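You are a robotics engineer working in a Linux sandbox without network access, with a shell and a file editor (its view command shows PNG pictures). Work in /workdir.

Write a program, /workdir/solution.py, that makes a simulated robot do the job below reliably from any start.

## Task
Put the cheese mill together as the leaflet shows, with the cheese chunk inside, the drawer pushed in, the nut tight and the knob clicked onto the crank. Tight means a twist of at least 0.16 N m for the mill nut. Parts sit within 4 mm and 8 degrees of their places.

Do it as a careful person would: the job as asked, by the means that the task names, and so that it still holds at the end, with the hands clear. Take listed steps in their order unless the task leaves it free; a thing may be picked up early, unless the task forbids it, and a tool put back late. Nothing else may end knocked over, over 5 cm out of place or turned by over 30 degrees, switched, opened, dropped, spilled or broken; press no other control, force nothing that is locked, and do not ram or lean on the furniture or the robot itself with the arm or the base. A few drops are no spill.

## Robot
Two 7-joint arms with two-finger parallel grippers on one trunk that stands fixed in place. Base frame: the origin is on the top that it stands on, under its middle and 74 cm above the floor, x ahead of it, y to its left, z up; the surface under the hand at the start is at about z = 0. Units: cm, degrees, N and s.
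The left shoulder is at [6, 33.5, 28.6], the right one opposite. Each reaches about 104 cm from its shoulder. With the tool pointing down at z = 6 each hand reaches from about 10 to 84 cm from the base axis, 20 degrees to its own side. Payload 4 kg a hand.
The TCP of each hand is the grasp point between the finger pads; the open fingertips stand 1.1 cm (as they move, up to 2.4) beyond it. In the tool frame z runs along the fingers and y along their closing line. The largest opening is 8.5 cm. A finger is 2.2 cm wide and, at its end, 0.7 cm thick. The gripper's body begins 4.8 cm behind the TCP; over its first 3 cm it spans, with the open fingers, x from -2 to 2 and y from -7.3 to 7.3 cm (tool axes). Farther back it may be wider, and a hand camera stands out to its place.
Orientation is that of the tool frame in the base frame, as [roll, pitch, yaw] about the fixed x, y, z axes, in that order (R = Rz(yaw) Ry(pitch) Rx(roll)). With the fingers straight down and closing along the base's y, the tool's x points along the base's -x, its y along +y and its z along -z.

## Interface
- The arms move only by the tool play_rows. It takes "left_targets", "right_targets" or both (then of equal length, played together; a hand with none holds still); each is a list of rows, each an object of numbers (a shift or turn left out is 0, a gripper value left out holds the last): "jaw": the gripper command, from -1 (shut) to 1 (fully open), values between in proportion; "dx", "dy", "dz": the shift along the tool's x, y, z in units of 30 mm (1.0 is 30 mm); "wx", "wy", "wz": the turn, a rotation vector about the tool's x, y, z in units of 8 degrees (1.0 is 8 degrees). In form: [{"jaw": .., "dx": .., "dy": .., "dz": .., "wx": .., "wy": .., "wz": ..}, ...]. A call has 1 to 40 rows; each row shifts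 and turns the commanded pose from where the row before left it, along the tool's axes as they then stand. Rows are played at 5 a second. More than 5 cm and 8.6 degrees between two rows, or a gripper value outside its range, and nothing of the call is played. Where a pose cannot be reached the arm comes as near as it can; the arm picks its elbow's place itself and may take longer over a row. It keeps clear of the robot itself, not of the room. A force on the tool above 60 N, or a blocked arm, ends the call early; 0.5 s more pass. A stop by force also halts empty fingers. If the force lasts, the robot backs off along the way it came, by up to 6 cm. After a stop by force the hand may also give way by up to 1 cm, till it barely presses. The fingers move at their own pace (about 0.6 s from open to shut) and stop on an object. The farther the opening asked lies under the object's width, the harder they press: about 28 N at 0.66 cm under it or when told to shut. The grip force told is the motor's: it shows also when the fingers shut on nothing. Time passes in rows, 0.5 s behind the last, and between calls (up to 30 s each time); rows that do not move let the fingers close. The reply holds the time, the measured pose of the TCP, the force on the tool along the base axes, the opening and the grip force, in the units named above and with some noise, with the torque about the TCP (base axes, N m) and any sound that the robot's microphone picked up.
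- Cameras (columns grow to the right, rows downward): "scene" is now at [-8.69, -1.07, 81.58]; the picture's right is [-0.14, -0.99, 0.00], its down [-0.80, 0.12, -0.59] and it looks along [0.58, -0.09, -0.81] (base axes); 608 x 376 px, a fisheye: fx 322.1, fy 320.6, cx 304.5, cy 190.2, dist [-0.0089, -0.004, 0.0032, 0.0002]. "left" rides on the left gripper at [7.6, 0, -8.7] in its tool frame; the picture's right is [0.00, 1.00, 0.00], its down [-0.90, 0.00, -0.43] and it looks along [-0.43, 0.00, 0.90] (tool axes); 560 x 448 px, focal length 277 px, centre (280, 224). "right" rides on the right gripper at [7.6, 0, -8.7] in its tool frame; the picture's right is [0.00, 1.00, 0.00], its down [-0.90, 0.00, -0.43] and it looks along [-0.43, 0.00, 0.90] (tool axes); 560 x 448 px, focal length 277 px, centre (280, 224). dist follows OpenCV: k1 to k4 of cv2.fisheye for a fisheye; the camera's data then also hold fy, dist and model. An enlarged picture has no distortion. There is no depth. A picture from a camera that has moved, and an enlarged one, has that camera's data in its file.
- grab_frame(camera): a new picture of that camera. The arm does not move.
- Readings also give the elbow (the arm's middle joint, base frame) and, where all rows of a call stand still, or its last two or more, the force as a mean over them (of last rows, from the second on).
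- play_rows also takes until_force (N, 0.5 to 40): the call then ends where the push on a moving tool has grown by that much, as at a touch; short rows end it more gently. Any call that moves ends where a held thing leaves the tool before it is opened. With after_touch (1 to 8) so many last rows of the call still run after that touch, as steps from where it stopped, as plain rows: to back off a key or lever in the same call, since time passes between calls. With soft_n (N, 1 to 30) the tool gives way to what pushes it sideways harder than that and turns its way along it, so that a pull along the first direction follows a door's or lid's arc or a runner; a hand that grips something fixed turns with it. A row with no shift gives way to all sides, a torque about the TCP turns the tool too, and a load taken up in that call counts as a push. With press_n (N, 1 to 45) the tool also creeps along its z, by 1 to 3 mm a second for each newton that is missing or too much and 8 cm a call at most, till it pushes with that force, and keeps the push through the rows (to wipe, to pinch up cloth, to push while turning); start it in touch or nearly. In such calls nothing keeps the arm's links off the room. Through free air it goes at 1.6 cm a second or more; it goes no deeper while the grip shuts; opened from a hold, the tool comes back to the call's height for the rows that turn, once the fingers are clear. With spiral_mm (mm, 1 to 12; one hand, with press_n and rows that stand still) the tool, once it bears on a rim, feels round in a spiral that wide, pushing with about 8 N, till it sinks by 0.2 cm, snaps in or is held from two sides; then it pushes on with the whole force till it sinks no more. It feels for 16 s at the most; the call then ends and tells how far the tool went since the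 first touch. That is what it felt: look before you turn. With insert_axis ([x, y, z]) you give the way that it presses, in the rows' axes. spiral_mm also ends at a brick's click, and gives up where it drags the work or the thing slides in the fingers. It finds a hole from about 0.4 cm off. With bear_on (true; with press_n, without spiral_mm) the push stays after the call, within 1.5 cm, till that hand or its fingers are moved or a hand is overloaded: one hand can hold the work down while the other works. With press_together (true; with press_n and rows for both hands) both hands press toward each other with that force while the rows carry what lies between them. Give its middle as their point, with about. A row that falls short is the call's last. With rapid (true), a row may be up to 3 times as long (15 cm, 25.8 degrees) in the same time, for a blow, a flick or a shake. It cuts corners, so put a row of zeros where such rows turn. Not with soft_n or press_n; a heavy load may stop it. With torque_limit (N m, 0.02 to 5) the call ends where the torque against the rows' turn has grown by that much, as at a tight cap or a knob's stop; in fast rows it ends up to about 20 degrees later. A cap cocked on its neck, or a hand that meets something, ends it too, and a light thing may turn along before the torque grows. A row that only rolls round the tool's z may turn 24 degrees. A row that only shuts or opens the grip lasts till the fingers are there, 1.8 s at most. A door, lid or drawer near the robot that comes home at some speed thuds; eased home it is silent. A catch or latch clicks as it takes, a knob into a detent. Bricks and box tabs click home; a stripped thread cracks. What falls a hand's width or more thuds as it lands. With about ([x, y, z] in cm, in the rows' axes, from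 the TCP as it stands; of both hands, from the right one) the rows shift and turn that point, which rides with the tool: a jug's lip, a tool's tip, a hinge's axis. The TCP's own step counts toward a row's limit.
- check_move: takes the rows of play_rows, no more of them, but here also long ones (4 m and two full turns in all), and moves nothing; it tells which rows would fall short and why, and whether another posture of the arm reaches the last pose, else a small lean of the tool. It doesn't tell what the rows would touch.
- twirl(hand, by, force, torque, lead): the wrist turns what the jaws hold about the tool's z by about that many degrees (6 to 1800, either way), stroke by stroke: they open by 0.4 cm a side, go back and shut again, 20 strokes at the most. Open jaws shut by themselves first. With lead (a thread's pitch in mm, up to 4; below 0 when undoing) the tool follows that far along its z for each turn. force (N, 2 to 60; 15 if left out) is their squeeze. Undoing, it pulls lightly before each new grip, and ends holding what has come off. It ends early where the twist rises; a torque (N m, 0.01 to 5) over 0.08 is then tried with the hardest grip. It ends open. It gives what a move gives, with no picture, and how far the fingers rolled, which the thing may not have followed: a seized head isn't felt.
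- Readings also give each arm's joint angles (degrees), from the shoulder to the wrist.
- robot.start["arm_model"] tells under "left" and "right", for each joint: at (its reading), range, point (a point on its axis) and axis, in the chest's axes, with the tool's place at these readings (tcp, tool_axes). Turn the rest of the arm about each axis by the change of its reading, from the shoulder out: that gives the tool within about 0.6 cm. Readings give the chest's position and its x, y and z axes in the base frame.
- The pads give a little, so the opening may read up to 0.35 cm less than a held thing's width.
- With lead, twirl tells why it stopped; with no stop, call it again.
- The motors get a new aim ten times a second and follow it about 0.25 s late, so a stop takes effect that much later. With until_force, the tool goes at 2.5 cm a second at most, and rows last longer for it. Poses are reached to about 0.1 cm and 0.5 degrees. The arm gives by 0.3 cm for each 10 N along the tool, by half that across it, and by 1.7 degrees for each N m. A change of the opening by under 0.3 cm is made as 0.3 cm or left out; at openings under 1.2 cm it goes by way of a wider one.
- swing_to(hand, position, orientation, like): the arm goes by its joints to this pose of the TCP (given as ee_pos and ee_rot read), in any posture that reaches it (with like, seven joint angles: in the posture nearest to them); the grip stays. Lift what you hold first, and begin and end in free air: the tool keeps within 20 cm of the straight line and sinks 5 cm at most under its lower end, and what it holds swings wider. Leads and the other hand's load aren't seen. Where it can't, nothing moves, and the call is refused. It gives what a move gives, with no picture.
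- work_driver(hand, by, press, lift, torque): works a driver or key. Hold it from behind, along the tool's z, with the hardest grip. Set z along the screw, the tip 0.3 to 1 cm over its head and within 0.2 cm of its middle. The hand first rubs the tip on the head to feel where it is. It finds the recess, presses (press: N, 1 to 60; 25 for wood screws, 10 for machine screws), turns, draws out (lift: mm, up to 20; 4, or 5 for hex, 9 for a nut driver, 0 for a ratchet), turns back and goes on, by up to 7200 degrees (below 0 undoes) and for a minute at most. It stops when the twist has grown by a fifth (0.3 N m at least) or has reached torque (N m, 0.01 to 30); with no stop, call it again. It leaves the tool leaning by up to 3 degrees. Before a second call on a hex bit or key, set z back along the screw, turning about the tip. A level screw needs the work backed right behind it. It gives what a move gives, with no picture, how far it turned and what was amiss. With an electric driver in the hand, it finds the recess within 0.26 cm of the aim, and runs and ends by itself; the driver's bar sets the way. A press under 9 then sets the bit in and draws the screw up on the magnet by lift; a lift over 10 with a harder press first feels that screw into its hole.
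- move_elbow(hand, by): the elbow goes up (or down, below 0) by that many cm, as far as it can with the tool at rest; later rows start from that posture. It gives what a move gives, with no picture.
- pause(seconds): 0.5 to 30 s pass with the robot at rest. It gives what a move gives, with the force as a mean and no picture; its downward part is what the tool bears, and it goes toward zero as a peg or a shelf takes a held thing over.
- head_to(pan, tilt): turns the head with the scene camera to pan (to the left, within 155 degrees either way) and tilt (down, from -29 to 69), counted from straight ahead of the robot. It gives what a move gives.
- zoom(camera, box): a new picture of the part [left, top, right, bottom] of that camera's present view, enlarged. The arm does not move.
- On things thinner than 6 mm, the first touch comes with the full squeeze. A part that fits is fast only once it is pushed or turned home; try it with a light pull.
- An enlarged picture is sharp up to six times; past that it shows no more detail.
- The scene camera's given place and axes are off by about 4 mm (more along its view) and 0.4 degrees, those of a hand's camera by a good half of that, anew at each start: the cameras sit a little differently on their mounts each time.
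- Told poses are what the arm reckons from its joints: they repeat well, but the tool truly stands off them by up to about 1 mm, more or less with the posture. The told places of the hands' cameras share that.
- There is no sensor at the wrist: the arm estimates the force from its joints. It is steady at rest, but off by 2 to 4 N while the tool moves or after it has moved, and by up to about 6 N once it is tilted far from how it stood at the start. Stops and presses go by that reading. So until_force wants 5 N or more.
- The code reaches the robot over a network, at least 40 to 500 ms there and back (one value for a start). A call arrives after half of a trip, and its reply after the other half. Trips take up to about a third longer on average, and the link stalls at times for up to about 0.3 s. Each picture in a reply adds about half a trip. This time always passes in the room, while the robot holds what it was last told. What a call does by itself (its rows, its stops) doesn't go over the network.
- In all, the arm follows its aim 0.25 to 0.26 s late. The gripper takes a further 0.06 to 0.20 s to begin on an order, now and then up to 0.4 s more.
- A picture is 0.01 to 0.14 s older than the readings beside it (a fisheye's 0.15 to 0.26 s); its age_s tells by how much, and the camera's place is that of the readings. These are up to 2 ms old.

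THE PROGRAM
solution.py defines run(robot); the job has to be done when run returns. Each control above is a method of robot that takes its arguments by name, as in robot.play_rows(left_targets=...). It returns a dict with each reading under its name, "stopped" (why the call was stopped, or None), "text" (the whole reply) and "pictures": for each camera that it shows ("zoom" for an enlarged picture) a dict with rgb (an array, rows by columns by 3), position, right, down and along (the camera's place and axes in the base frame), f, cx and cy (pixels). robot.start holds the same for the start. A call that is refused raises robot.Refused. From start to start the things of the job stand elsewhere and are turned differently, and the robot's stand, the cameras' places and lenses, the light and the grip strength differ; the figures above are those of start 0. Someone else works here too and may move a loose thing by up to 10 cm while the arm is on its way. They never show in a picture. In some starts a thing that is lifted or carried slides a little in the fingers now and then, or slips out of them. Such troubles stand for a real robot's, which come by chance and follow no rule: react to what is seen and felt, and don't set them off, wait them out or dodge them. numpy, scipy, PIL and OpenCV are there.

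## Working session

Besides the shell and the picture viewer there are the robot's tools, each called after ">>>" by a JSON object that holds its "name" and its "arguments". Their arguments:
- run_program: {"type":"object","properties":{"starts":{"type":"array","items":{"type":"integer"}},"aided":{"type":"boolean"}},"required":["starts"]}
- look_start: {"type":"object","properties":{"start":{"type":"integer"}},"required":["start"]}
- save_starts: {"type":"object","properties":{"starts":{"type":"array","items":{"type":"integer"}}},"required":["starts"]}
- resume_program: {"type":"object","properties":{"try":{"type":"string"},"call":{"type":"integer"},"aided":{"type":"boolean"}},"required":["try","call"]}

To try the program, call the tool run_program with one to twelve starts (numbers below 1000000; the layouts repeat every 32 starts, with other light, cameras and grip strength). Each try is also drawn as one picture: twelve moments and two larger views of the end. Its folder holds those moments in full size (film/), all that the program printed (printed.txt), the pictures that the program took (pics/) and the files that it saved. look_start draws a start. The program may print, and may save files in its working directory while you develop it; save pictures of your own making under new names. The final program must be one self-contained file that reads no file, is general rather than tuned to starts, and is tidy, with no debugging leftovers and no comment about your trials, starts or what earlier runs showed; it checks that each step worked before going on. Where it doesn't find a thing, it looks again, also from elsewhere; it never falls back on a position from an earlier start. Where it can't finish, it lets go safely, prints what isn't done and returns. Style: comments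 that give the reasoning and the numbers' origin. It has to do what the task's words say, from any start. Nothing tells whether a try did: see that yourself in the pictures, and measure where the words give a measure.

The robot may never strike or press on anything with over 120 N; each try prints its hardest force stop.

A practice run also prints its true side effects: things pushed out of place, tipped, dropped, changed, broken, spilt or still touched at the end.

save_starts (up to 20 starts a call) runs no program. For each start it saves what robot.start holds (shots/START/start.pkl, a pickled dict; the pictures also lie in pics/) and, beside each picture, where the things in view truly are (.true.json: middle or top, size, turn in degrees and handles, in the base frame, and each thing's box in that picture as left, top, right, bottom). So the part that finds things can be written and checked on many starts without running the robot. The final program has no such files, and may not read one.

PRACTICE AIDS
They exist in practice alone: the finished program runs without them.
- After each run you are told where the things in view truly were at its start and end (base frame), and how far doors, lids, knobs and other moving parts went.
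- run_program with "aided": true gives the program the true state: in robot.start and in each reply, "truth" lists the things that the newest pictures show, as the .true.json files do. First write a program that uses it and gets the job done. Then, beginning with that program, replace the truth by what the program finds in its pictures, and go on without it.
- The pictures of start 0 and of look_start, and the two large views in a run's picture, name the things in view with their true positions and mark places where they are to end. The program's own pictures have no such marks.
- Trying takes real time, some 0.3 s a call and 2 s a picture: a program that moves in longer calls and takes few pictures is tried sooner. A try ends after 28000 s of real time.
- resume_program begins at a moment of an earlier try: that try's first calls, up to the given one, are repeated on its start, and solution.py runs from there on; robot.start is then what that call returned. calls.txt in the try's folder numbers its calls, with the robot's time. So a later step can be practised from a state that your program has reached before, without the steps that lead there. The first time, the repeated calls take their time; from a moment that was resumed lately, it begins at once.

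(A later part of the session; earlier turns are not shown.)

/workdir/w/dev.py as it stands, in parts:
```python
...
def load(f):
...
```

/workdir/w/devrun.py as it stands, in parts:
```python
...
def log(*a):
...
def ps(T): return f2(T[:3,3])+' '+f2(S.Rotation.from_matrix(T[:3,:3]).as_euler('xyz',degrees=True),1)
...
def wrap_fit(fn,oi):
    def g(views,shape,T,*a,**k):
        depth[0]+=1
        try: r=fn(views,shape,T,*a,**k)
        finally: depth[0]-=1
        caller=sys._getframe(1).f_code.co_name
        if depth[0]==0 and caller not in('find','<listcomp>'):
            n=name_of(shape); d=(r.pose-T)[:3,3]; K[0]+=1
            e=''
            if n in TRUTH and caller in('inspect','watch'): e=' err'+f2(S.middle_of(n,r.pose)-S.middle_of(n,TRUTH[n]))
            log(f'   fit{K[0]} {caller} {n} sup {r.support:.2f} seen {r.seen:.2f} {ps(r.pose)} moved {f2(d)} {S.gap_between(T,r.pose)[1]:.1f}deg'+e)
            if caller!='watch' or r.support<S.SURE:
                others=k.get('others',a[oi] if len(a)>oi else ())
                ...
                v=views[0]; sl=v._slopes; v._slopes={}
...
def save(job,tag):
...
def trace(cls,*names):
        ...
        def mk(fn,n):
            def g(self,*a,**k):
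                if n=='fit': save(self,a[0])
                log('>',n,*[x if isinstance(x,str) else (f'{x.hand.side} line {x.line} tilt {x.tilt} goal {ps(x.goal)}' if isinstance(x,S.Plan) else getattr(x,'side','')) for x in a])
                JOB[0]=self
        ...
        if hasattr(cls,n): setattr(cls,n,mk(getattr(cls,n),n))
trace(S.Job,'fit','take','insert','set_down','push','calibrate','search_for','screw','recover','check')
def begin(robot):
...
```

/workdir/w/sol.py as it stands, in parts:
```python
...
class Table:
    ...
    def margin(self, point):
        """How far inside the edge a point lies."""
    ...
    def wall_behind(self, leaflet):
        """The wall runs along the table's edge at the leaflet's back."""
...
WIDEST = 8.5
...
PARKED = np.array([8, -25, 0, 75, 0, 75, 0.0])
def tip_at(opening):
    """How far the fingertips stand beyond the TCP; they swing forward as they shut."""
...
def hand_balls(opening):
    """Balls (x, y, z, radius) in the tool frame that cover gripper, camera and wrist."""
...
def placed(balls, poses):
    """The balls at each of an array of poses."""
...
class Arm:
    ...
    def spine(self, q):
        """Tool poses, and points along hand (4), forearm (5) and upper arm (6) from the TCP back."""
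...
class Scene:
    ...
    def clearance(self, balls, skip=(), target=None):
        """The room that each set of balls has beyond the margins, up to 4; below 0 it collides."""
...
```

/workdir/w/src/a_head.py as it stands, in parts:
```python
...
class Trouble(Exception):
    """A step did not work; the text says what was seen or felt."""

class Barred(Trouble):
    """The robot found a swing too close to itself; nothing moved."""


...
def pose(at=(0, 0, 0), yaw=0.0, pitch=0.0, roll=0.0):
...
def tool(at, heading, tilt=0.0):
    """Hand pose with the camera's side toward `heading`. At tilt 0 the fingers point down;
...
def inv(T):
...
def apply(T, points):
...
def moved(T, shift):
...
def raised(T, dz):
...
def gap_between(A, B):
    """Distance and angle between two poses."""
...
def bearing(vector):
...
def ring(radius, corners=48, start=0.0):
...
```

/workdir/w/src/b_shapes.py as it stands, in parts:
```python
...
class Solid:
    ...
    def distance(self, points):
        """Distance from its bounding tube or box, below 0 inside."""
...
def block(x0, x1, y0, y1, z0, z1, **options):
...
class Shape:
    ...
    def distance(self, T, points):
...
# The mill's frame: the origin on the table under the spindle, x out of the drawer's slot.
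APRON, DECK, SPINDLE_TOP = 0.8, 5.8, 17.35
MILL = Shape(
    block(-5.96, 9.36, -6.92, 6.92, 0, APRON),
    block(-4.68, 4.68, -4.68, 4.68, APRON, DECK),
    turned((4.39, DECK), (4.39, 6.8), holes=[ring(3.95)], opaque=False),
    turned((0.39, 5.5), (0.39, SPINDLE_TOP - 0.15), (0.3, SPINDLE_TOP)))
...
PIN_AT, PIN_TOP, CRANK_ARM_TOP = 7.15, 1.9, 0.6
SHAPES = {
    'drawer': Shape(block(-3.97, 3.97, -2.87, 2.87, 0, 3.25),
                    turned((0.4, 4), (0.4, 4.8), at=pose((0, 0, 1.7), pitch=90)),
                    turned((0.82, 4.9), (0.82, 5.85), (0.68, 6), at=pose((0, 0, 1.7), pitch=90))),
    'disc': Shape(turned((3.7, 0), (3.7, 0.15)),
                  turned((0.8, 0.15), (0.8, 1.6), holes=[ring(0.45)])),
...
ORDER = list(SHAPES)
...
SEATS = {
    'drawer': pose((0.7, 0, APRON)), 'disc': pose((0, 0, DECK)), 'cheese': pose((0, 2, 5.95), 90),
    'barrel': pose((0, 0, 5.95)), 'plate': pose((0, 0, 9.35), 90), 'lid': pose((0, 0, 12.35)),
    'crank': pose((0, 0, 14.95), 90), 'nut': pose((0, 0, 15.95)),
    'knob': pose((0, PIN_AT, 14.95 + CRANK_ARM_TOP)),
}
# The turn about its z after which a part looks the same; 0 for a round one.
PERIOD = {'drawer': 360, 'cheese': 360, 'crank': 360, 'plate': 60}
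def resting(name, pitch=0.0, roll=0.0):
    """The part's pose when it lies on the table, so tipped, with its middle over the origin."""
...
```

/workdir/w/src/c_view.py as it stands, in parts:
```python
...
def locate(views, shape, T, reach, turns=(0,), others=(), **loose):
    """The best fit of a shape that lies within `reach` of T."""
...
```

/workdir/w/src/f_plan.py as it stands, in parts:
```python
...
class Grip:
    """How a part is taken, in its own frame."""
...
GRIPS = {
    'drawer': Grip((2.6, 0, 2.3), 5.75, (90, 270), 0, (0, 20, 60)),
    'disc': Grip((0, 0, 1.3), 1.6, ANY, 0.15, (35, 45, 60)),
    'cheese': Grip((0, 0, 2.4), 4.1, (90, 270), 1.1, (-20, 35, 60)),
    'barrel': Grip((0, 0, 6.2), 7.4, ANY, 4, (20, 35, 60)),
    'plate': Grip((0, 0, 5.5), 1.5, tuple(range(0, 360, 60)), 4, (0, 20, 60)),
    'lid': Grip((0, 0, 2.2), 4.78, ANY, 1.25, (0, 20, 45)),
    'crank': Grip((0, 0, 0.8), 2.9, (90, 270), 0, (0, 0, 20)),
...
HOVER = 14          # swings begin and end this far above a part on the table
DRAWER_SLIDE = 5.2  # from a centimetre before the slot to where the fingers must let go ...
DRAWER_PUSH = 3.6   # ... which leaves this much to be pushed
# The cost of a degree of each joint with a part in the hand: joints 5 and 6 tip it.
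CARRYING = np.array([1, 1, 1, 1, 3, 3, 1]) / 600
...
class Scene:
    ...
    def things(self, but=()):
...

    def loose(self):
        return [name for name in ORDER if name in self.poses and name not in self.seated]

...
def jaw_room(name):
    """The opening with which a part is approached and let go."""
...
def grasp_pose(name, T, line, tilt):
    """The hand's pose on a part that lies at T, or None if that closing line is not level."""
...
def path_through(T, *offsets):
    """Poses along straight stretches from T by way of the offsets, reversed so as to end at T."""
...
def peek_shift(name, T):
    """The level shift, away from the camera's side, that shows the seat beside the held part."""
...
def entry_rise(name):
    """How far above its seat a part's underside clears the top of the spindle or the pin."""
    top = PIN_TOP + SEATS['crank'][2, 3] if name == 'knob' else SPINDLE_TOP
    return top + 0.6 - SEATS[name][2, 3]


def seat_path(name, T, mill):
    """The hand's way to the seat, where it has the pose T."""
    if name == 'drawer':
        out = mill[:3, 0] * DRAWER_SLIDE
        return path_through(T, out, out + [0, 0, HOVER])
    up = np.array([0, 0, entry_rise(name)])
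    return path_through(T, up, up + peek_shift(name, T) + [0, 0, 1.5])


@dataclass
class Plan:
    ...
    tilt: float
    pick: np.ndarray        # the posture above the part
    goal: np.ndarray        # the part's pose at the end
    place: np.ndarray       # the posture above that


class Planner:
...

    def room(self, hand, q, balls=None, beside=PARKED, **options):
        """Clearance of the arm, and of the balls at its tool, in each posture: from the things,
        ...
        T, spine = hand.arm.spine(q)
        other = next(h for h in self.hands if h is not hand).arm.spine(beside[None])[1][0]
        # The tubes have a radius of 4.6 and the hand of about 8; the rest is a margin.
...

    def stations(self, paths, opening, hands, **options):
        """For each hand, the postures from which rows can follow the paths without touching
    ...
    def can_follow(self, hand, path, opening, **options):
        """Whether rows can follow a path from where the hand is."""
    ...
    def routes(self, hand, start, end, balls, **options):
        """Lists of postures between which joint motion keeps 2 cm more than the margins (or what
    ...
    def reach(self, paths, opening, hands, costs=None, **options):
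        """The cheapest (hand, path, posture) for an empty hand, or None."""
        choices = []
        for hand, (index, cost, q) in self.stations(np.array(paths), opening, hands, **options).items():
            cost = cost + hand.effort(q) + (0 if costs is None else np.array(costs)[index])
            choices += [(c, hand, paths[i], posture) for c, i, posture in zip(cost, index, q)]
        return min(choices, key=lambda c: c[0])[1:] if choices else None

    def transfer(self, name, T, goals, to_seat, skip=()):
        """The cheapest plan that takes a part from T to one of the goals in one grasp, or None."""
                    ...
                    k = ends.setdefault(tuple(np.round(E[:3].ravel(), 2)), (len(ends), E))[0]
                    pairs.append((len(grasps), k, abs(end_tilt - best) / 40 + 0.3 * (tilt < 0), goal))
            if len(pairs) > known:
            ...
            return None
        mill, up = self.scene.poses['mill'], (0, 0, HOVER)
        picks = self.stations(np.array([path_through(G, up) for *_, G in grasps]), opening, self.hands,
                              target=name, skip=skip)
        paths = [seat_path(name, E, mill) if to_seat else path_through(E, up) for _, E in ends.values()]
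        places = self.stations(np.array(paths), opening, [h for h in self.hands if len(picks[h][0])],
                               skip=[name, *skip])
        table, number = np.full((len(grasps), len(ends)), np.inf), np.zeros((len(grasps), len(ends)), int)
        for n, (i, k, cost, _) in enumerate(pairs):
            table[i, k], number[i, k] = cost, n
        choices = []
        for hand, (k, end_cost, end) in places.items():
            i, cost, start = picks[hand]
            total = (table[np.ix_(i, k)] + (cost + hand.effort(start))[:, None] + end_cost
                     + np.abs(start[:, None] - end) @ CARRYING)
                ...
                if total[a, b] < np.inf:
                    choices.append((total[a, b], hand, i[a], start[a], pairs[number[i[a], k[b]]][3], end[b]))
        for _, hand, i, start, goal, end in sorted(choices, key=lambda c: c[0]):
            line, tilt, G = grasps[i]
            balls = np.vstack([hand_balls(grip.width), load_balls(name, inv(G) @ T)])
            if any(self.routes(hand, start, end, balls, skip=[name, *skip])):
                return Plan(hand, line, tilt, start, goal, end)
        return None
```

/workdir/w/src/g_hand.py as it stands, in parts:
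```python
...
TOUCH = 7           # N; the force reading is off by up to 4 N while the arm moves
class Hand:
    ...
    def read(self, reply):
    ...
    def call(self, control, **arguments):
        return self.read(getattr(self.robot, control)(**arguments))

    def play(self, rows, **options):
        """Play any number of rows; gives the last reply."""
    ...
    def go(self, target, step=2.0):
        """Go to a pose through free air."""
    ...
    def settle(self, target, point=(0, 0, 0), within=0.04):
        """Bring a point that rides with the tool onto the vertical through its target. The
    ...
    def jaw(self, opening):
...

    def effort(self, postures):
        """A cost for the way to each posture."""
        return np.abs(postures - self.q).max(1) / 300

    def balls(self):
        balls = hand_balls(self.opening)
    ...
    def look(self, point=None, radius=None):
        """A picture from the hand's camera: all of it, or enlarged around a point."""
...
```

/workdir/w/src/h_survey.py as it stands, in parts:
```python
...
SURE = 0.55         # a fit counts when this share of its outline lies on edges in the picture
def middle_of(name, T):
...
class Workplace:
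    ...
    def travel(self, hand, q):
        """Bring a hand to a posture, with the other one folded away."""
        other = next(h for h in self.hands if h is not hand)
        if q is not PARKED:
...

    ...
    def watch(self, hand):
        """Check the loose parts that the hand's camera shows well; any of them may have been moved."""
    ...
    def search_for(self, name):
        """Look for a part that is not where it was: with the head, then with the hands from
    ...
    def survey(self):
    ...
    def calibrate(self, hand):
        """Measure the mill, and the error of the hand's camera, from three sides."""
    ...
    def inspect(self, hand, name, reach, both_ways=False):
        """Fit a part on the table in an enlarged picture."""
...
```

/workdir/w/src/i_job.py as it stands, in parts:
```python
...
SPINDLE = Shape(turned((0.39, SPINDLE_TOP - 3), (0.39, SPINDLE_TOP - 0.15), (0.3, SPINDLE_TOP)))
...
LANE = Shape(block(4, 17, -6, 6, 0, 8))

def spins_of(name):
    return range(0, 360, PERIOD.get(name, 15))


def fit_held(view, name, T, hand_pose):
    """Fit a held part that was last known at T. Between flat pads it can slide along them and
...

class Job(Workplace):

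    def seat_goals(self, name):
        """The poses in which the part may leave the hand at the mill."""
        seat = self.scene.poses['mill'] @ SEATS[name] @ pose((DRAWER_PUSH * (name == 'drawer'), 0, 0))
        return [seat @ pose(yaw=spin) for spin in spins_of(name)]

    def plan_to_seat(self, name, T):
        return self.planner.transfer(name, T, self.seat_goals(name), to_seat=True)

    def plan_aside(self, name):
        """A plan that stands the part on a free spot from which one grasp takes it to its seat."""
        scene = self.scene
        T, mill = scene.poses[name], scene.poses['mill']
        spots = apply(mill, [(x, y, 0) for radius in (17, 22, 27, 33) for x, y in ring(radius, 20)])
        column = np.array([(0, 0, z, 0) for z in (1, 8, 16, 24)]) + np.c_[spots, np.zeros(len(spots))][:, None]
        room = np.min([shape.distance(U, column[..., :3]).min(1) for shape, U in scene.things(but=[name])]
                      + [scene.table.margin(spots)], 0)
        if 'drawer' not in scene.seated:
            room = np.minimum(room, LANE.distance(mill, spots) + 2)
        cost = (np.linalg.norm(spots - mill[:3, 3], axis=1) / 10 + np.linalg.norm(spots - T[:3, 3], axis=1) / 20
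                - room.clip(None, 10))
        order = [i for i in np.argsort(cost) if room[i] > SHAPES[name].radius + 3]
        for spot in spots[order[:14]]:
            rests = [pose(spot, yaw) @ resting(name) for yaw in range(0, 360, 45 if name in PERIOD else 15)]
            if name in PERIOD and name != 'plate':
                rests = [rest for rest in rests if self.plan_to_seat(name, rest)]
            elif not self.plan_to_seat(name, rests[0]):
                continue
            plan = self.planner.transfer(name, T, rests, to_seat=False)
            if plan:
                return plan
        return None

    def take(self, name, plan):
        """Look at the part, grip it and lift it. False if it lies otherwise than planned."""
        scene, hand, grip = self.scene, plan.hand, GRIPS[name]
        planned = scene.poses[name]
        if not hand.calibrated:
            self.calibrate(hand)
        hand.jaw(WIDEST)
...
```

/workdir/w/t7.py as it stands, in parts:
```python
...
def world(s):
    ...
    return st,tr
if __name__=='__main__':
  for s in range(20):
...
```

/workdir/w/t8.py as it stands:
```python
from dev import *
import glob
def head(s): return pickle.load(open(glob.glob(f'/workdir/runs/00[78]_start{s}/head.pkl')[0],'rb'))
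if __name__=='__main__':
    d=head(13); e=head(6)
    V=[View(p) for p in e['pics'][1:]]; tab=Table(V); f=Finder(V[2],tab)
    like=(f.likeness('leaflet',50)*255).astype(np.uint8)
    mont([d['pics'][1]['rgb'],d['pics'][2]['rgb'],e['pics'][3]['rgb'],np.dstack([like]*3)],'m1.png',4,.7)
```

```bash
cd /workdir/w
python3 - <<'E'
import re
def sub(f,a,b):
    s=open(f).read(); assert s.count(a)==1,(f,a,s.count(a)); open(f,'w').write(s.replace(a,b))
f='src/b_shapes.py'
sub(f,"APRON, DECK, SPINDLE_TOP = 0.8, 5.8, 17.35","APRON, DECK, SPINDLE_TOP = 1.0, 5.8, 17.35")
sub(f,"block(-5.96, 9.36, -6.92, 6.92, 0, APRON)","block(-5.98, 9.38, -6.9, 6.9, 0, APRON)")
sub(f,"block(-3.97, 3.97, -2.87, 2.87, 0, 3.25)","block(-3.97, 3.97, -2.87, 2.87, 0.05, 3.34)")
sub(f,"'drawer': pose((0.7, 0, APRON))","'drawer': pose((0.55, 0, APRON))")
sub(f,"""# The turn about its z after""","""# The thing that fixes a part's seat, where it is not the mill itself.
GUIDES = {'lid': 'plate', 'crank': 'plate', 'knob': 'crank'}
# The turn about its z after""")
f='src/f_plan.py'
sub(f,"""    def loose(self):""","""    def seat(self, name):
        guide = GUIDES.get(name, 'mill')
        return self.poses[guide] @ inv(SEATS.get(guide, np.eye(4))) @ SEATS[name]

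    def loose(self):""")
sub(f,"DRAWER_SLIDE = 5.2  # from a centimetre before the slot to where the fingers must let go ...\nDRAWER_PUSH = 3.6 ","DRAWER_SLIDE = 5.2  # from a centimetre before the slot to where the fingers must let go ...\nDRAWER_PUSH = 3.75")
sub(f,"'plate': Grip((0, 0, 5.5), 1.5, tuple(range(0, 360, 60)), 4, (0, 20, 60))","'plate': Grip((0, 0, 5.5), 1.5, tuple(range(0, 360, 60)), 4, (0, 35, 60))")
sub(f,"1.25, (0, 20, 45))","1.25, (0, 35, 45))")
sub(f,'''    pick: np.ndarray        # the posture above the part
    goal: np.ndarray        # the part's pose at the end
    place: np.ndarray       # the posture above that
''','''    pick: np.ndarray        # the posture above the part
    goals: list             # the poses in which the part may be let go
    to_seat: bool
''')
sub(f,'''    def room(self, hand, q,''','''    def other(self, hand):
        return next(h for h in self.hands if h is not hand)

    def effort(self, hand, postures):
        """A cost for the way to each posture, for which the other arm has to be folded away."""
        way = np.abs(postures - hand.q)
        return (way @ CARRYING if hand.holds else way.max(1) / 300) + np.abs(self.other(hand).q - PARKED).max() / 300

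    def room(self, hand, q,''')
sub(f,"other = next(h for h in self.hands if h is not hand).arm.spine(beside[None])[1][0]","other = self.other(hand).arm.spine(beside[None])[1][0]")
sub(f,'''        """The cheapest (hand, path, posture) for an empty hand, or None."""''','''        """The cheapest (hand, path, posture) that a hand can get to, or None."""''')
sub(f,"cost = cost + hand.effort(q) + (0","cost = cost + self.effort(hand, q) + (0")
sub(f,"        return min(choices, key=lambda c: c[0])[1:] if choices else None\n","""        choices.sort(key=lambda c: c[0])
        return next(((hand, path, q) for _, hand, path, q in choices[:12]
                     if any(self.routes(hand, hand.q, q, hand.balls()))), None)
""")
sub(f,"(cost + hand.effort(start))[:, None]","(cost + self.effort(hand, start))[:, None]")
sub(f,"pairs.append((len(grasps), k, abs(end_tilt - best) / 40 + 0.3 * (tilt < 0), goal))","pairs.append((len(grasps), k, abs(end_tilt - best) / 40 + 0.3 * (tilt < 0)))")
sub(f,'''        table, number = np.full((len(grasps), len(ends)), np.inf), np.zeros((len(grasps), len(ends)), int)
        for n, (i, k, cost, _) in enumerate(pairs):
            table[i, k], number[i, k] = cost, n
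''','''        table = np.full((len(grasps), len(ends)), np.inf)
        for i, k, cost in pairs:
            table[i, k] = cost
''')
sub(f,"choices.append((total[a, b], hand, i[a], start[a], pairs[number[i[a], k[b]]][3], end[b]))","choices.append((total[a, b], hand, i[a], start[a], end[b]))")
sub(f,"for _, hand, i, start, goal, end in sorted(choices, key=lambda c: c[0]):","for _, hand, i, start, end in sorted(choices, key=lambda c: c[0])[:8]:")
sub(f,'''            if any(self.routes(hand, start, end, balls, skip=[name, *skip])):
                return Plan(hand, line, tilt, start, goal, end)''','''            if (any(self.routes(hand, hand.q, start, hand_balls(WIDEST), skip=skip))
                    and any(self.routes(hand, start, end, balls, skip=[name, *skip]))):
                return Plan(hand, line, tilt, start, goals, to_seat)''')
sub(f,'''        mill, up = self.scene.poses['mill'], (0, 0, HOVER)
        picks = self.stations(np.array([path_through(G, up) for *_, G in grasps]), opening, self.hands,
                              target=name, skip=skip)
        paths = [seat_path(name, E, mill) if to_seat else path_through(E, up) for _, E in ends.values()]
''','''        paths = [path_through(G, (0, 0, HOVER)) for *_, G in grasps]
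        picks = self.stations(np.array(paths), opening, self.hands, target=name, skip=skip)
        paths = [self.delivery(name, E, to_seat) for _, E in ends.values()]
''')
sub(f,'''def seat_path(name, T, mill):
    """The hand's way to the seat, where it has the pose T."""
    if name == 'drawer':
        out = mill[:3, 0] * DRAWER_SLIDE
        return path_through(T, out, out + [0, 0, HOVER])
    up = np.array([0, 0, entry_rise(name)])
    return path_through(T, up, up + peek_shift(name, T) + [0, 0, 1.5])


''','')
sub(f,'''    def transfer(self, name''','''    def delivery(self, name, T, to_seat):
        """The hand's way to the pose T, in which it lets go of a part."""
        if not to_seat:
            return path_through(T, (0, 0, HOVER))
        if name == 'drawer':
            out = self.scene.poses['mill'][:3, 0] * DRAWER_SLIDE
            return path_through(T, out, out + [0, 0, HOVER])
        up = np.array([0, 0, entry_rise(name)])
        return path_through(T, up, up + peek_shift(name, T) + [0, 0, 0.6])

    def transfer(self, name''')
sub(f,'''    """How far above its seat a part's underside clears the top of the spindle or the pin."""
    top = PIN_TOP + SEATS['crank'][2, 3] if name == 'knob' else SPINDLE_TOP
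    return top + 0.6 - SEATS[name][2, 3]''','''    """How far above its seat a part clears the spindle, even if it has slid down by a centimetre."""
    return SPINDLE_TOP + 1.4 - SEATS[name][2, 3]''')
f='src/g_hand.py'
sub(f,'''    def effort(self, postures):
        """A cost for the way to each posture."""
        return np.abs(postures - self.q).max(1) / 300

''','')
sub(f,'''        return self.read(getattr(self.robot, control)(**arguments))
''','''        reply = self.read(getattr(self.robot, control)(**arguments))
        if self.holds and self.opening < GRIPS[self.holds].width - 0.8:
            name, self.holds = self.holds, None
            raise Slipped(f'the {name} slipped out of the fingers')
        return reply
''')
f='src/a_head.py'
sub(f,'''class Barred(Trouble):''','''class Slipped(Trouble):
    """The fingers shut on nothing where they had held a part."""


class Barred(Trouble):''')
f='src/h_survey.py'
sub(f,"other = next(h for h in self.hands if h is not hand)","other = self.planner.other(hand)")
s=open('src/i_job.py').read()
head=s[:s.index('class Job(Workplace):')]
head=head.replace('''

def spins_of(name):''','''# The heights in the mill's frame at which a part's underside has to be lined up with something:
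# the spindle's top, the disc's hub, the cheese and the ring, the hexagon's top, the pin's top.
GATES = {'disc': [SPINDLE_TOP], 'cheese': [7.4], 'barrel': [9.35, 6.8], 'plate': [SPINDLE_TOP],
         'lid': [15.95], 'crank': [15.95], 'nut': [SPINDLE_TOP], 'knob': [14.95 + PIN_TOP]}


def spins_of(name):''')
body='''class Job(Workplace):

    def plan_to_seat(self, name, T, skip=()):
        seat = self.scene.seat(name) @ pose((DRAWER_PUSH * (name == 'drawer'), 0, 0))
        return self.planner.transfer(name, T, [seat @ pose(yaw=spin) for spin in spins_of(name)], True, skip)

    def free_spots(self, name, near):
        """Places round the mill where a part can stand, the best first."""
        scene, mill = self.scene, self.scene.poses['mill']
        spots = apply(mill, [(x, y, 0) for radius in (17, 22, 27, 33) for x, y in ring(radius, 20)])
        columns = spots[:, None] + [(0, 0, z) for z in (1, 8, 16, 24)]
        room = np.min([shape.distance(T, columns).min(1) for shape, T in scene.things(but=[name])]
                      + [scene.table.margin(spots)], 0)
        if 'drawer' not in scene.seated:
            room = np.minimum(room, LANE.distance(mill, spots) + 2)
        cost = (np.linalg.norm(spots - mill[:3, 3], axis=1) / 10 + np.linalg.norm(spots - near, axis=1) / 20
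                - room.clip(None, 10))
        return [spots[i] for i in np.argsort(cost) if room[i] > SHAPES[name].radius + 3]

    def plan_aside(self, name, onward, skip=()):
        """A plan that stands the part on a free spot; with `onward`, on one from which a single
        grasp takes it to its seat."""
        T = self.scene.poses[name]
        for spot in self.free_spots(name, T[:3, 3])[:14]:
            rests = [pose(spot, yaw) @ resting(name) for yaw in range(0, 360, 45 if PERIOD.get(name) == 360 else 15)]
            plan = self.planner.transfer(name, T, rests, False, skip)
            if plan and onward and PERIOD.get(name) == 360:
                rests = [rest for rest in rests if self.plan_to_seat(name, rest, skip)]
                plan = self.planner.transfer(name, T, rests, False, skip)
            elif plan and onward and not self.plan_to_seat(name, rests[0], skip):
                plan = None
            if plan:
                return plan
        return None

    def plan_for(self, name, skip=()):
        return self.plan_to_seat(name, self.scene.poses[name], skip) or self.plan_aside(name, True, skip)

    def take(self, name, plan):
        """Look at the part, grip it and lift it. False if it lies otherwise than planned."""
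        scene, hand, grip = self.scene, plan.hand, GRIPS[name]
        planned = scene.poses[name]
        if not hand.calibrated:
            self.calibrate(hand)
        hand.jaw(WIDEST)
        self.travel(hand, plan.pick)
        self.watch(hand)
        fit = self.inspect(hand, name, 1, both_ways=True)
        if fit.support < SURE:
            del scene.poses[name]
            return False
        scene.poses[name] = fit.pose
        G = grasp_pose(name, fit.pose, plan.line, plan.tilt)
        length, angle = gap_between(planned, fit.pose)
        path = path_through(G, (0, 0, HOVER))
        if length > 3 or angle > 20 or not self.planner.can_follow(hand, path, jaw_room(name), target=name):
            return False

        # A last look from just above it, where a camera's error of angle counts least.
        top = apply(fit.pose, SHAPES[name].corners)[:, 2].max()
        rise = top + 2.5 - apply(G, (0, 0, tip_at(WIDEST)))[2]
        hand.go(raised(G, max(rise, 7)))
        hand.jaw(jaw_room(name))
        hand.go(raised(G, rise))
        fit = self.inspect(hand, name, 0.5)
        if fit.support < SURE or gap_between(fit.pose, scene.poses[name])[0] > 0.6:
            hand.go(path[0])
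            return False
        scene.poses[name] = fit.pose
        G = grasp_pose(name, fit.pose, plan.line, plan.tilt)
        hand.go(raised(G, rise - 0.8))
        if hand.line(G, 0.4, until_force=TOUCH + 2)['stopped']:
            hand.go(path[0])
            return False
        hand.settle(G, within=0.06)
        hand.jaw(0)
        if abs(hand.opening - grip.width + 0.1) > 0.4:
            hand.jaw(jaw_room(name))
            hand.go(path[0])
            return False
        # The fingers push the part to their middle.
        in_hand = inv(hand.pose) @ fit.pose
        hand.holds, hand.in_hand = name, moved(in_hand, [0, -apply(in_hand, grip.point)[1], 0])
        del scene.poses[name]
        hand.go(path[0])
        return True

    def carry(self, hand, goals, to_seat):
        """Bring the held part over the goal that is best reached; gives that goal."""
        name = hand.holds
        paths = [self.planner.delivery(name, goal @ inv(hand.in_hand), to_seat) for goal in goals]
        choice = self.planner.reach(paths, jaw_room(name), [hand])
        if choice is None:
            raise Trouble(f'the {name} cannot be brought there as it is held')
        self.travel(hand, choice[2])
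        return choice[1][-1] @ hand.in_hand

    def see_load(self, hand):
        """Measure how the part sits between the fingers."""
        name, T = hand.holds, hand.pose @ hand.in_hand
        view = hand.look(middle_of(name, T) - [0, 0, 0.3], SHAPES[name].radius + 0.8)
        view.blockers += self.scene.things(but=['head'])
        fit = fit_held(view, name, T, hand.pose)
        if fit.support < SURE:
            raise Trouble(f'the {name} is not seen between the fingers')
        hand.in_hand = inv(hand.pose) @ fit.pose

    def see_seat(self, hand):
        """The held part's seat, from the thing that guides it, in the camera that sees the part."""
        scene, name = self.scene, hand.holds
        guide = GUIDES.get(name, 'mill')
        shape, point, radius = {'drawer': (MILL, (4, 0, 3), 8), 'lid': (SHAPES['plate'], (0, 0, 6), 2),
                                'crank': (SHAPES['plate'], (0, 0, 6), 2),
                                'knob': (SHAPES['crank'], (PIN_AT - 1, 0, 1), 3)
                                }.get(name, (SPINDLE, (0, 0, SPINDLE_TOP - 0.5), 1.5))
        T = scene.poses[guide]
        view = hand.look(apply(T, point), radius)
        others = scene.things(but=(guide, 'head')) + [(SHAPES[name], hand.pose @ hand.in_hand)]
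        if guide == 'mill':
            fit = locate([view], shape, T, 0.4, others=others, turn=0.1)
        else:
            fit = locate([view], shape, T, 0.4, (0, -8, 8, -16, 16, -24, 24), others)
        if fit.support < SURE:
            raise Trouble(f'the seat of the {name} is not seen')
        return fit.pose @ inv(T) @ scene.seat(name)

    def let_go(self, hand, T):
        name, hand.holds = hand.holds, None
        hand.jaw(jaw_room(name))
        self.scene.poses[name] = T

    def touch_down(self, hand, E, step=0.2):
        """Lower the hand to E. The last 3 mm are not guarded, because after a stop by force the
        hand gives way by as much, and the part would then fall when let go."""
        if not hand.line(raised(E, 0.2), step, until_force=TOUCH)['stopped']:
            hand.line(raised(E, -0.1), 0.1)

    def set_down(self, hand, goals):
        goal = self.carry(hand, goals, to_seat=False)
        self.see_load(hand)
        E = goal @ inv(hand.in_hand)
        hand.go(raised(E, 1.5))
        self.see_load(hand)
        E = goal @ inv(hand.in_hand)
        self.touch_down(hand, E)
        self.let_go(hand, goal)
        hand.go(raised(E, 3), 0.6)
        hand.go(raised(E, HOVER))

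    def feel_in(self, hand, force):
        """Let the robot feel for the hole under the held part and push it in."""
        down = (hand.pose[:3, :3].T @ [0, 0, -1]).tolist()
        return hand.play([{}] * 5, press_n=force, spiral_mm=3, insert_axis=down)

    def slide_in(self, hand, E):
        out = self.scene.poses['mill'][:3, 0]
        mouth = moved(raised(E, 0.08), out * (DRAWER_SLIDE - 0.5))
        hand.go(moved(mouth, out * 0.5 + [0, 0, 0.5]), 0.5)
        hand.go(mouth, 0.5)
        hand.settle(mouth, apply(hand.in_hand, (-4, 0, 0)), 0.08)
        hand.line(raised(E, 0.05), 0.2, until_force=TOUCH)

    def lower_in(self, hand, E):
        name = hand.holds
        for gate in GATES[name]:
            above = raised(E, gate + 0.3 - SEATS[name][2, 3])
            if hand.line(above, 0.4, until_force=TOUCH)['stopped']:
                return
            hand.settle(above, hand.in_hand[:3, 3])
        if name == 'nut':
            self.touch_down(hand, raised(above, -0.45))
        elif name == 'knob':
            self.feel_in(hand, 45)
        else:
            self.touch_down(hand, E)
            if name in ('disc', 'lid', 'crank') and hand.pose[2, 3] > E[2, 3] + 0.7:
                self.feel_in(hand, 8)

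    def insert(self, hand, goals):
        """Put the held part into its seat, measuring both anew for each try."""
        scene, name = self.scene, hand.holds
        goal = self.carry(hand, goals, to_seat=True)
        spin = inv(scene.seat(name)) @ goal
        for _ in range(4):
            path = self.planner.delivery(name, goal @ inv(hand.in_hand), True)
            hand.go(raised(path[5], 1.8) if name == 'drawer' else path[0])
            seat = self.see_seat(hand)
            if name != 'drawer':
                hand.go(raised(seat @ spin @ inv(hand.in_hand), entry_rise(name)))
            self.see_load(hand)
            E = seat @ spin @ inv(hand.in_hand)
            (self.slide_in if name == 'drawer' else self.lower_in)(hand, E)
            left = np.linalg.norm((hand.pose - E)[:3, 3])
            log(name, 'left', (hand.pose - E)[:3, 3].round(2))
            if left > 0.3 and name != 'nut':
                self.see_load(hand)
                left = np.linalg.norm((hand.pose @ hand.in_hand - seat @ spin)[:3, 3])
            if left < (1.6 if name == 'nut' else 0.3):
                break
            back = path[5] - path[10]
            hand.go(moved(hand.pose, back[:3, 3] * (1 - left / np.linalg.norm(back))), 0.5)
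        else:
            raise Trouble(f'the {name} stopped {left:.1f} cm short of its seat')
        if name == 'nut':
            self.screw(hand)
        self.let_go(hand, seat @ spin if name == 'drawer' else seat)
        scene.seated.append(name)
        hand.go(raised(hand.pose, 2.5), 0.6)
        hand.go(raised(E, max(entry_rise(name), 6)))

    def screw(self, hand):
        for _ in range(4):
            reply = hand.call('twirl', hand=hand.side, by=1800, force=15, torque=0.25, lead=1.25)
            log(reply['text'])
            if 'twist' in reply['text']:
                break

    def push(self, point, direction, length, force):
        """Push on a point with the shut fingertips, over at most `length` cm; gives how far it went."""
        down = direction[2] < -0.5
        paths = []
        for heading in range(0, 360, 30) if down else bearing(direction) + np.array([0, 180]):
            for tilt in (0,) if down else (0, 20, 35):
                T = tool(point, heading, tilt) @ pose((0, 0, -tip_at(0) + (0 if down else 0.8)))
                T = moved(T, direction * (length - (0 if down else 1.2)))
                back = -direction * (length + 1.2)
                paths.append(path_through(T, back, back + [0, 0, 6 if down else HOVER]))
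        choice = self.planner.reach(paths, 0, self.hands, skip=['drawer', 'knob', 'mill'])
        if choice is None:
            raise Trouble('no hand can reach to push')
        hand, path, q = choice
        hand.jaw(0)
        self.travel(hand, q)
        hand.go(path[5])
        hand.line(path[-1], 0.15, until_force=force)
        log('push left', (path[-1] - hand.pose)[:3, 3].round(2))
        hand.go(path[5])
        hand.go(path[0])
        return hand

    def check(self, hand, name):
        """How far a part that has been let go is seen to be from its seat."""
        shape, T = SHAPES[name], self.scene.seat(name)
        view = hand.look(middle_of(name, T), shape.radius + 1)
        fit = locate([view], shape, T, 0.6, others=self.scene.things(but=(name, 'head')), height=0.3, tip=3)
        log('check', name, round(fit.support, 2), round(fit.seen, 2), (fit.pose - T)[:3, 3].round(2), gap_between(fit.pose, T)[1].round(1))

    def move(self, name, aside=False):
        """Take a part to its seat, or only out of the way; gives the hand that did it."""
        for _ in range(8):
            if name not in self.scene.poses:
                self.search_for(name)
            plan = self.plan_aside(name, False) if aside else self.plan_for(name)
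            if plan is None:
                raise Trouble(f'no grasp reaches the {name}')
            try:
                if not self.take(name, plan):
                    continue
                (self.insert if plan.to_seat else self.set_down)(plan.hand, plan.goals)
            except Slipped:
                plan.hand.go(raised(plan.hand.pose, 5))
                continue
            if plan.to_seat or aside:
                return plan.hand
        raise Trouble(f'the {name} could not be taken')

    def fit(self, name):
        scene = self.scene
        mill = scene.poses['mill']
        if name == 'drawer':
            for other in scene.loose():
                if other != name and LANE.distance(mill, apply(scene.poses[other], SHAPES[other].points)).min() < 0:
                    self.move(other, aside=True)
        hand = self.move(name)
        mill = scene.poses['mill']
        if name == 'drawer':
            hand = self.push(apply(scene.poses[name], (6, 0, 1.7)), -mill[:3, 0], DRAWER_PUSH + 1, TOUCH + 3)
            scene.poses[name] = scene.seat(name)
        self.check(hand, name)


def run(robot):
    job = Job(robot)
    job.survey()
    for name in ORDER:
        job.fit(name)
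'''
open('src/i_job.py','w').write(head+body)
s=open('devrun.py').read()
s=s.replace("f'{x.hand.side} line {x.line} tilt {x.tilt} goal {ps(x.goal)}'","f'{x.hand.side} line {x.line} tilt {x.tilt} seat {x.to_seat}'")
s=s.replace("'screw','recover','check')","'screw','recover')")
s=s.replace("caller in('inspect','watch')","caller in('inspect','watch','check','see_load')")
open('devrun.py','w').write(s)
E
sh build.sh
cat > t10.py <<'E'
from t7 import *
class Fake:
    def __init__(s,st): s.start=st
for s in map(int,sys.argv[1:]):
    st,_=world(s); P,table,tr=pickle.load(open(f'/tmp/scene{s}.pkl','rb'))
    W=Job(Fake(st)); sc=W.scene; sc.poses.update(P); sc.table=table; sc.shapes['wall']=table.wall_behind(P['leaflet'])[0]
    for n in ORDER:
        if n in tr and n in ('cheese','knob'): sc.poses[n]=tr[n]
    for h in W.hands: h.q=PARKED
    line=f'{s}:'; t0=time.time()
    def show(p): return 'NONE' if p is None else f'{p.hand.side[0]}{p.tilt}'+('' if p.to_seat else '*')
    for o in sc.loose():
        if o!='drawer' and LANE.distance(P['mill'],apply(sc.poses[o],SHAPES[o].points)).min()<0:
            p=W.plan_aside(o,False); line+=f' ({o} {show(p)})'
            if p: sc.poses[o]=p.goals[0]
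    for n in ORDER:
        p=W.plan_for(n); line+=f' {n[:3]}:'+show(p)
        sc.poses[n]=sc.seat(n); sc.seated.append(n)
    print(line,round(time.time()-t0,1),flush=True)
E
ls /tmp/scene*.pkl | wc -l; export OMP_NUM_THREADS=1; (python3 t10.py 0 1 2 3 4 5 6 7 8 9 > /tmp/a.txt 2>&1 &  python3 t10.py 10 11 12 13 14 15 16 17 18 19 > /tmp/b.txt 2>&1; wait); cat /tmp/a.txt /tmp/b.txt
```

```text
20
0: (disc r0*) dra:l35* dis:r45 che:r20 bar:r35 pla:l20 lid:l35 cra:l0 nut:r0 kno:NONE 4.6
1: dra:r0 dis:r45 che:r20 bar:r35 pla:r35 lid:r35 cra:l0 nut:l0 kno:l60* 2.6
2: dra:l20 dis:l45 che:l20 bar:l35 pla:r35 lid:r35 cra:l0 nut:r0 kno:r60* 2.3
3: (crank l0*) dra:l0 dis:r45 che:l-20 bar:l45 pla:l20 lid:l20 cra:l20 nut:l0 kno:NONE 3.1
4: (knob NONE) dra:NONE dis:r45 che:r20 bar:l45 pla:l20 lid:l35 cra:l20 nut:l0 kno:NONE 5.5
5: (knob NONE) dra:l20 dis:r45 che:r0* bar:l45 pla:l35 lid:l35 cra:NONE nut:l0 kno:NONE 76.4
6: (lid l0*) dra:r20 dis:r45 che:NONE bar:l45 pla:l20 lid:l35 cra:l0 nut:r0 kno:r60* 3.0
7: dra:r0 dis:r45 che:r20 bar:r35 pla:l0 lid:l35 cra:l0 nut:l0 kno:NONE 2.4
8: (disc l20*) dra:l20 dis:l45 che:r20 bar:l35 pla:l20 lid:r20 cra:l20 nut:l0 kno:r-35* 2.3
9: (disc l0*) dra:l20 dis:l45 che:l35 bar:l45 pla:l20 lid:r20 cra:r0 nut:r0 kno:l-35* 2.3
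10: dra:l0 dis:r60 che:r20* bar:l35 pla:r35 lid:l35 cra:r0 nut:r20* kno:l60* 6.0
11: (nut l0*) dra:r35* dis:l45 che:r20 bar:l45 pla:r35 lid:r20 cra:r0 nut:l0 kno:l60* 3.2
12: dra:l45* dis:r45 che:l20 bar:r35 pla:l20 lid:l20 cra:l0 nut:l0 kno:r-35* 3.9
13: dra:l0 dis:r45 che:r0* bar:l45 pla:l20 lid:l20 cra:l0 nut:r0 kno:r60* 3.9
14: (cheese r-20*) (lid l0*) dra:NONE dis:l45 che:r20 bar:r35 pla:l35 lid:l35 cra:l0 nut:l0 kno:r60* 4.5
15: (knob NONE) dra:NONE dis:r45 che:NONE bar:l45 pla:l20 lid:l20 cra:l0 nut:l0 kno:NONE 4.4
16: (lid l0*) dra:l0 dis:r45 che:NONE bar:l35 pla:r35 lid:r20 cra:NONE nut:r0 kno:r60* 4.5
17: dra:NONE dis:r45 che:r45 bar:l45 pla:l35 lid:l35 cra:NONE nut:l20* kno:NONE 4.8
18: (plate l0*) dra:l20 dis:l60 che:l20* bar:l35 pla:l35 lid:r20 cra:l0 nut:l0 kno:l-35* 4.5
19: dra:r20 dis:r45 che:r45 bar:l35 pla:r20 lid:l35 cra:l0 nut:r0 kno:l60* 2.5
```

```bash
cd /workdir/w; cat > t12.py <<'E'
from t7 import *
class Fake:
    def __init__(s,st): s.start=st
def setup(s,upto):
    st,_=world(s); P,table,tr=pickle.load(open(f'/tmp/scene{s}.pkl','rb'))
    W=Job(Fake(st)); sc=W.scene; sc.poses.update(P); sc.table=table; sc.shapes['wall']=table.wall_behind(P['leaflet'])[0]
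    for n in ORDER:
        if n in tr and n in ('cheese','knob'): sc.poses[n]=tr[n]
    for h in W.hands: h.q=PARKED
    for n in ORDER[:ORDER.index(upto)]: sc.poses[n]=sc.seat(n); sc.seated.append(n)
    return W,sc
if __name__=='__main__':
  for a in sys.argv[1:]:
    s,n=a.split(':'); W,sc=setup(int(s),n); T=sc.poses[n]
    print(a,T[:3,3],'yaw',round(bearing(T[:,2 if n=='knob' else 0])),'mill',sc.poses['mill'][:2,3])
    line=''
    for l in GRIPS[n].lines:
        for t in TILTS:
            G=grasp_pose(n,T,l,t)
            if G is None: continue
            path=path_through(G,(0,0,HOVER)); B=placed(hand_balls(jaw_room(n)),path)
            room=sc.clearance(B,target=n).min()
            if room<=0:
                who=[o for o in sc.poses if sc.clearance(B,target=n,skip=[k for k in sc.poses if k!=o]).min()<=0]
                line+=f' {l}/{t}:'+('table' if len(who)>8 else '+'.join(w[:4] for w in who))
            else:
                st=W.planner.stations(path[None],jaw_room(n),W.hands,target=n)
                line+=f' {l}/{t}:'+(''.join(h.side[0].upper() for h in W.hands if len(st[h][0])) or 'arm')
    print('   ',line)
E
OMP_NUM_THREADS=1 python3 t12.py 0:knob 3:knob 4:knob 5:knob 7:knob 15:knob 17:knob 4:drawer 14:drawer 15:drawer 17:drawer 6:cheese 15:cheese 16:cheese 5:crank 16:crank 17:crank
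```

```text
0:knob [ 35.43 -14.09   1.44] yaw -46 mill [32.28  0.08]
     90/0:LR 90/20:LR 90/35:leaf 90/45:leaf 90/60:leaf 90/70:table 90/-20:cran 90/-35:mill+lid+cran+barr 270/0:LR 270/20:cran 270/35:cran 270/45:lid+cran+barr 270/60:mill+chee+lid+cran+plat+barr 270/70:table 270/-20:leaf 270/-35:leaf
3:knob [ 19.52 -28.17   1.44] yaw 170 mill [ 33.   -10.23]
     90/0:arm 90/20:righ 90/35:righ 90/45:righ 90/60:righ 90/70:table 90/-20:L 90/-35:LR 270/0:righ 270/20:L 270/35:LR 270/45:R 270/60:leaf 270/70:table 270/-20:righ 270/-35:righ
4:knob [ 21.38 -12.03   1.44] yaw 164 mill [32.54 -9.71]
     90/0:L 90/20:L 90/35:post 90/45:post 90/60:post 90/70:table 90/-20:nut+chee+lid+plat+barr+cran 90/-35:mill+nut+chee+lid+disc+plat+barr+cran 270/0:L 270/20:LR 270/35:mill+nut+chee+lid+plat+barr+cran 270/45:mill+nut+chee+lid+disc+plat+barr+cran 270/60:table 270/70:table 270/-20:L 270/-35:post
5:knob [ 13.4  -20.95   1.44] yaw 155 mill [ 28.13 -15.35]
     90/0:L 90/20:L 90/35:arm 90/45:arm 90/60:LR 90/70:table 90/-20:L 90/-35:cran 270/0:L 270/20:L 270/35:L 270/45:cran 270/60:cran 270/70:table 270/-20:L 270/-35:L
7:knob [  3.86 -15.17   1.44] yaw -81 mill [32.76  0.24]
     90/0:L 90/20:righ 90/35:righ 90/45:righ 90/60:righ 90/70:table 90/-20:post 90/-35:post 270/0:righ 270/20:post 270/35:post 270/45:post 270/60:post 270/70:table 270/-20:righ 270/-35:righ
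15:knob [16.65 -4.8   1.44] yaw 77 mill [28.14 -4.64]
     90/0:mill 90/20:mill 90/35:mill 90/45:mill 90/60:mill 90/70:table 90/-20:mill 90/-35:mill 270/0:mill 270/20:mill 270/35:mill 270/45:righ+mill 270/60:righ+mill 270/70:table 270/-20:mill 270/-35:mill
17:knob [ 33.52 -11.9    1.44] yaw 149 mill [32.59 -0.  ]
     90/0:cran 90/20:mill+chee+cran+lid+plat+barr 90/35:mill+chee+cran+lid+plat+barr 90/45:mill+chee+disc+cran+lid+barr 90/60:post+mill+disc+cran+lid+draw+barr 90/70:table 90/-20:cran 90/-35:cran 270/0:cran 270/20:cran 270/35:cran 270/45:R 270/60:leaf 270/70:table 270/-20:mill+chee+cran+lid+plat+barr 270/-35:mill+chee+cran+lid+plat+barr
4:drawer [47.5  20.03 -0.  ] yaw -12 mill [32.54 -9.71]
     90/0:leaf 90/20:leaf 90/35:leaf+wall 90/45:leaf+wall 90/60:leaf+wall 90/70:table 90/-20:leaf 90/-35:leaf 270/0:leaf 270/20:leaf 270/35:leaf 270/45:leaf 270/60:leaf+draw 270/70:table 270/-20:leaf 270/-35:leaf+wall
14:drawer [21.21 32.84 -0.  ] yaw 113 mill [27.81 -0.45]
     90/0:R 90/20:arm 90/35:arm 90/45:arm 90/60:L 90/70:table 90/-20:R 90/-35:barr 270/0:R 270/20:R 270/35:R 270/45:barr 270/60:draw+barr 270/70:table 270/-20:arm 270/-35:arm
15:drawer [37.86 -9.59 -0.  ] yaw 79 mill [28.14 -4.64]
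     90/0:mill+leaf 90/20:mill+leaf 90/35:mill+leaf 90/45:mill+leaf 90/60:mill+leaf 90/70:table 90/-20:mill+leaf 90/-35:mill+leaf 270/0:mill+leaf 270/20:mill+leaf 270/35:mill+leaf 270/45:mill+leaf 270/60:mill+leaf+plat+draw 270/70:table 270/-20:mill+leaf 270/-35:mill+leaf
17:drawer [42.28 -5.71  0.  ] yaw 101 mill [32.59 -0.  ]
     90/0:mill 90/20:mill 90/35:mill 90/45:mill 90/60:mill 90/70:table 90/-20:mill 90/-35:mill 270/0:mill 270/20:mill 270/35:mill 270/45:mill 270/60:mill+draw 270/70:table 270/-20:mill 270/-35:mill
6:cheese [46.8  2.6  0. ] yaw -88 mill [33.47  0.05]
     90/0:leaf 90/20:leaf 90/35:leaf 90/45:leaf 90/60:leaf 90/70:leaf 90/-20:leaf 90/-35:leaf+barr 270/0:leaf 270/20:leaf 270/35:leaf 270/45:leaf 270/60:leaf+barr 270/70:leaf+barr 270/-20:leaf 270/-35:leaf
15:cheese [8.9 2.3 0. ] yaw 41 mill [28.14 -4.64]
     90/0:post 90/20:post 90/35:post 90/45:post 90/60:post 90/70:post 90/-20:post 90/-35:post 270/0:post 270/20:post 270/35:post 270/45:post 270/60:post 270/70:post 270/-20:post 270/-35:post
16:cheese [ 73.1 -15.8  -0. ] yaw 164 mill [59.19 -3.9 ]
     90/0:leaf 90/20:leaf 90/35:leaf 90/45:leaf 90/60:leaf 90/70:mill+leaf+disc 90/-20:leaf 90/-35:leaf 270/0:leaf 270/20:leaf 270/35:leaf 270/45:leaf 270/60:leaf 270/70:leaf 270/-20:leaf 270/-35:leaf
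5:crank [  1.87 -18.69  -0.  ] yaw 97 mill [ 28.13 -15.35]
     90/0:righ 90/20:post 90/35:post 90/45:post 90/60:post 90/70:table 90/-20:righ 90/-35:righ 270/0:arm 270/20:righ 270/35:righ 270/45:righ 270/60:righ 270/70:table 270/-20:post 270/-35:post
16:crank [ 57.93 -15.9   -0.  ] yaw 148 mill [59.19 -3.9 ]
     90/0:leaf 90/20:leaf 90/35:leaf+barr 90/45:mill+leaf+lid 90/60:mill+leaf+knob 90/70:table 90/-20:leaf 90/-35:leaf 270/0:leaf 270/20:leaf 270/35:leaf 270/45:leaf 270/60:leaf 270/70:table 270/-20:leaf 270/-35:leaf+barr
17:crank [8.75 2.13 0.  ] yaw -60 mill [32.59 -0.  ]
     90/0:post 90/20:post 90/35:post 90/45:post 90/60:post 90/70:table 90/-20:post 90/-35:post 270/0:post 270/20:post 270/35:post 270/45:post 270/60:post 270/70:table 270/-20:post 270/-35:post
```

```bash
cd /workdir/w; cat > /tmp/v.py <<'E'
import sys; sys.path.insert(0,'/workdir/w')
from t12 import *
from t8 import head
ims=[]
for s in map(int,sys.argv[1:]):
    d=head(s); W,sc=setup(s,'drawer')
    rgb=np.asarray(d['pics'][0]['rgb'])[40:376,100:510]
    im=cv2.resize(rgb,None,fx=1.55,fy=1.55,interpolation=cv2.INTER_CUBIC); cv2.putText(im,str(s),(5,25),0,.9,(255,255,0),2); ims.append(im)
Image.fromarray(np.vstack([np.hstack(ims[i:i+3]) for i in range(0,len(ims),3)])).save('/tmp/m.png')
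E
python3 /tmp/v.py 15 17 4 6 16 5
```

```text
(no output)
```

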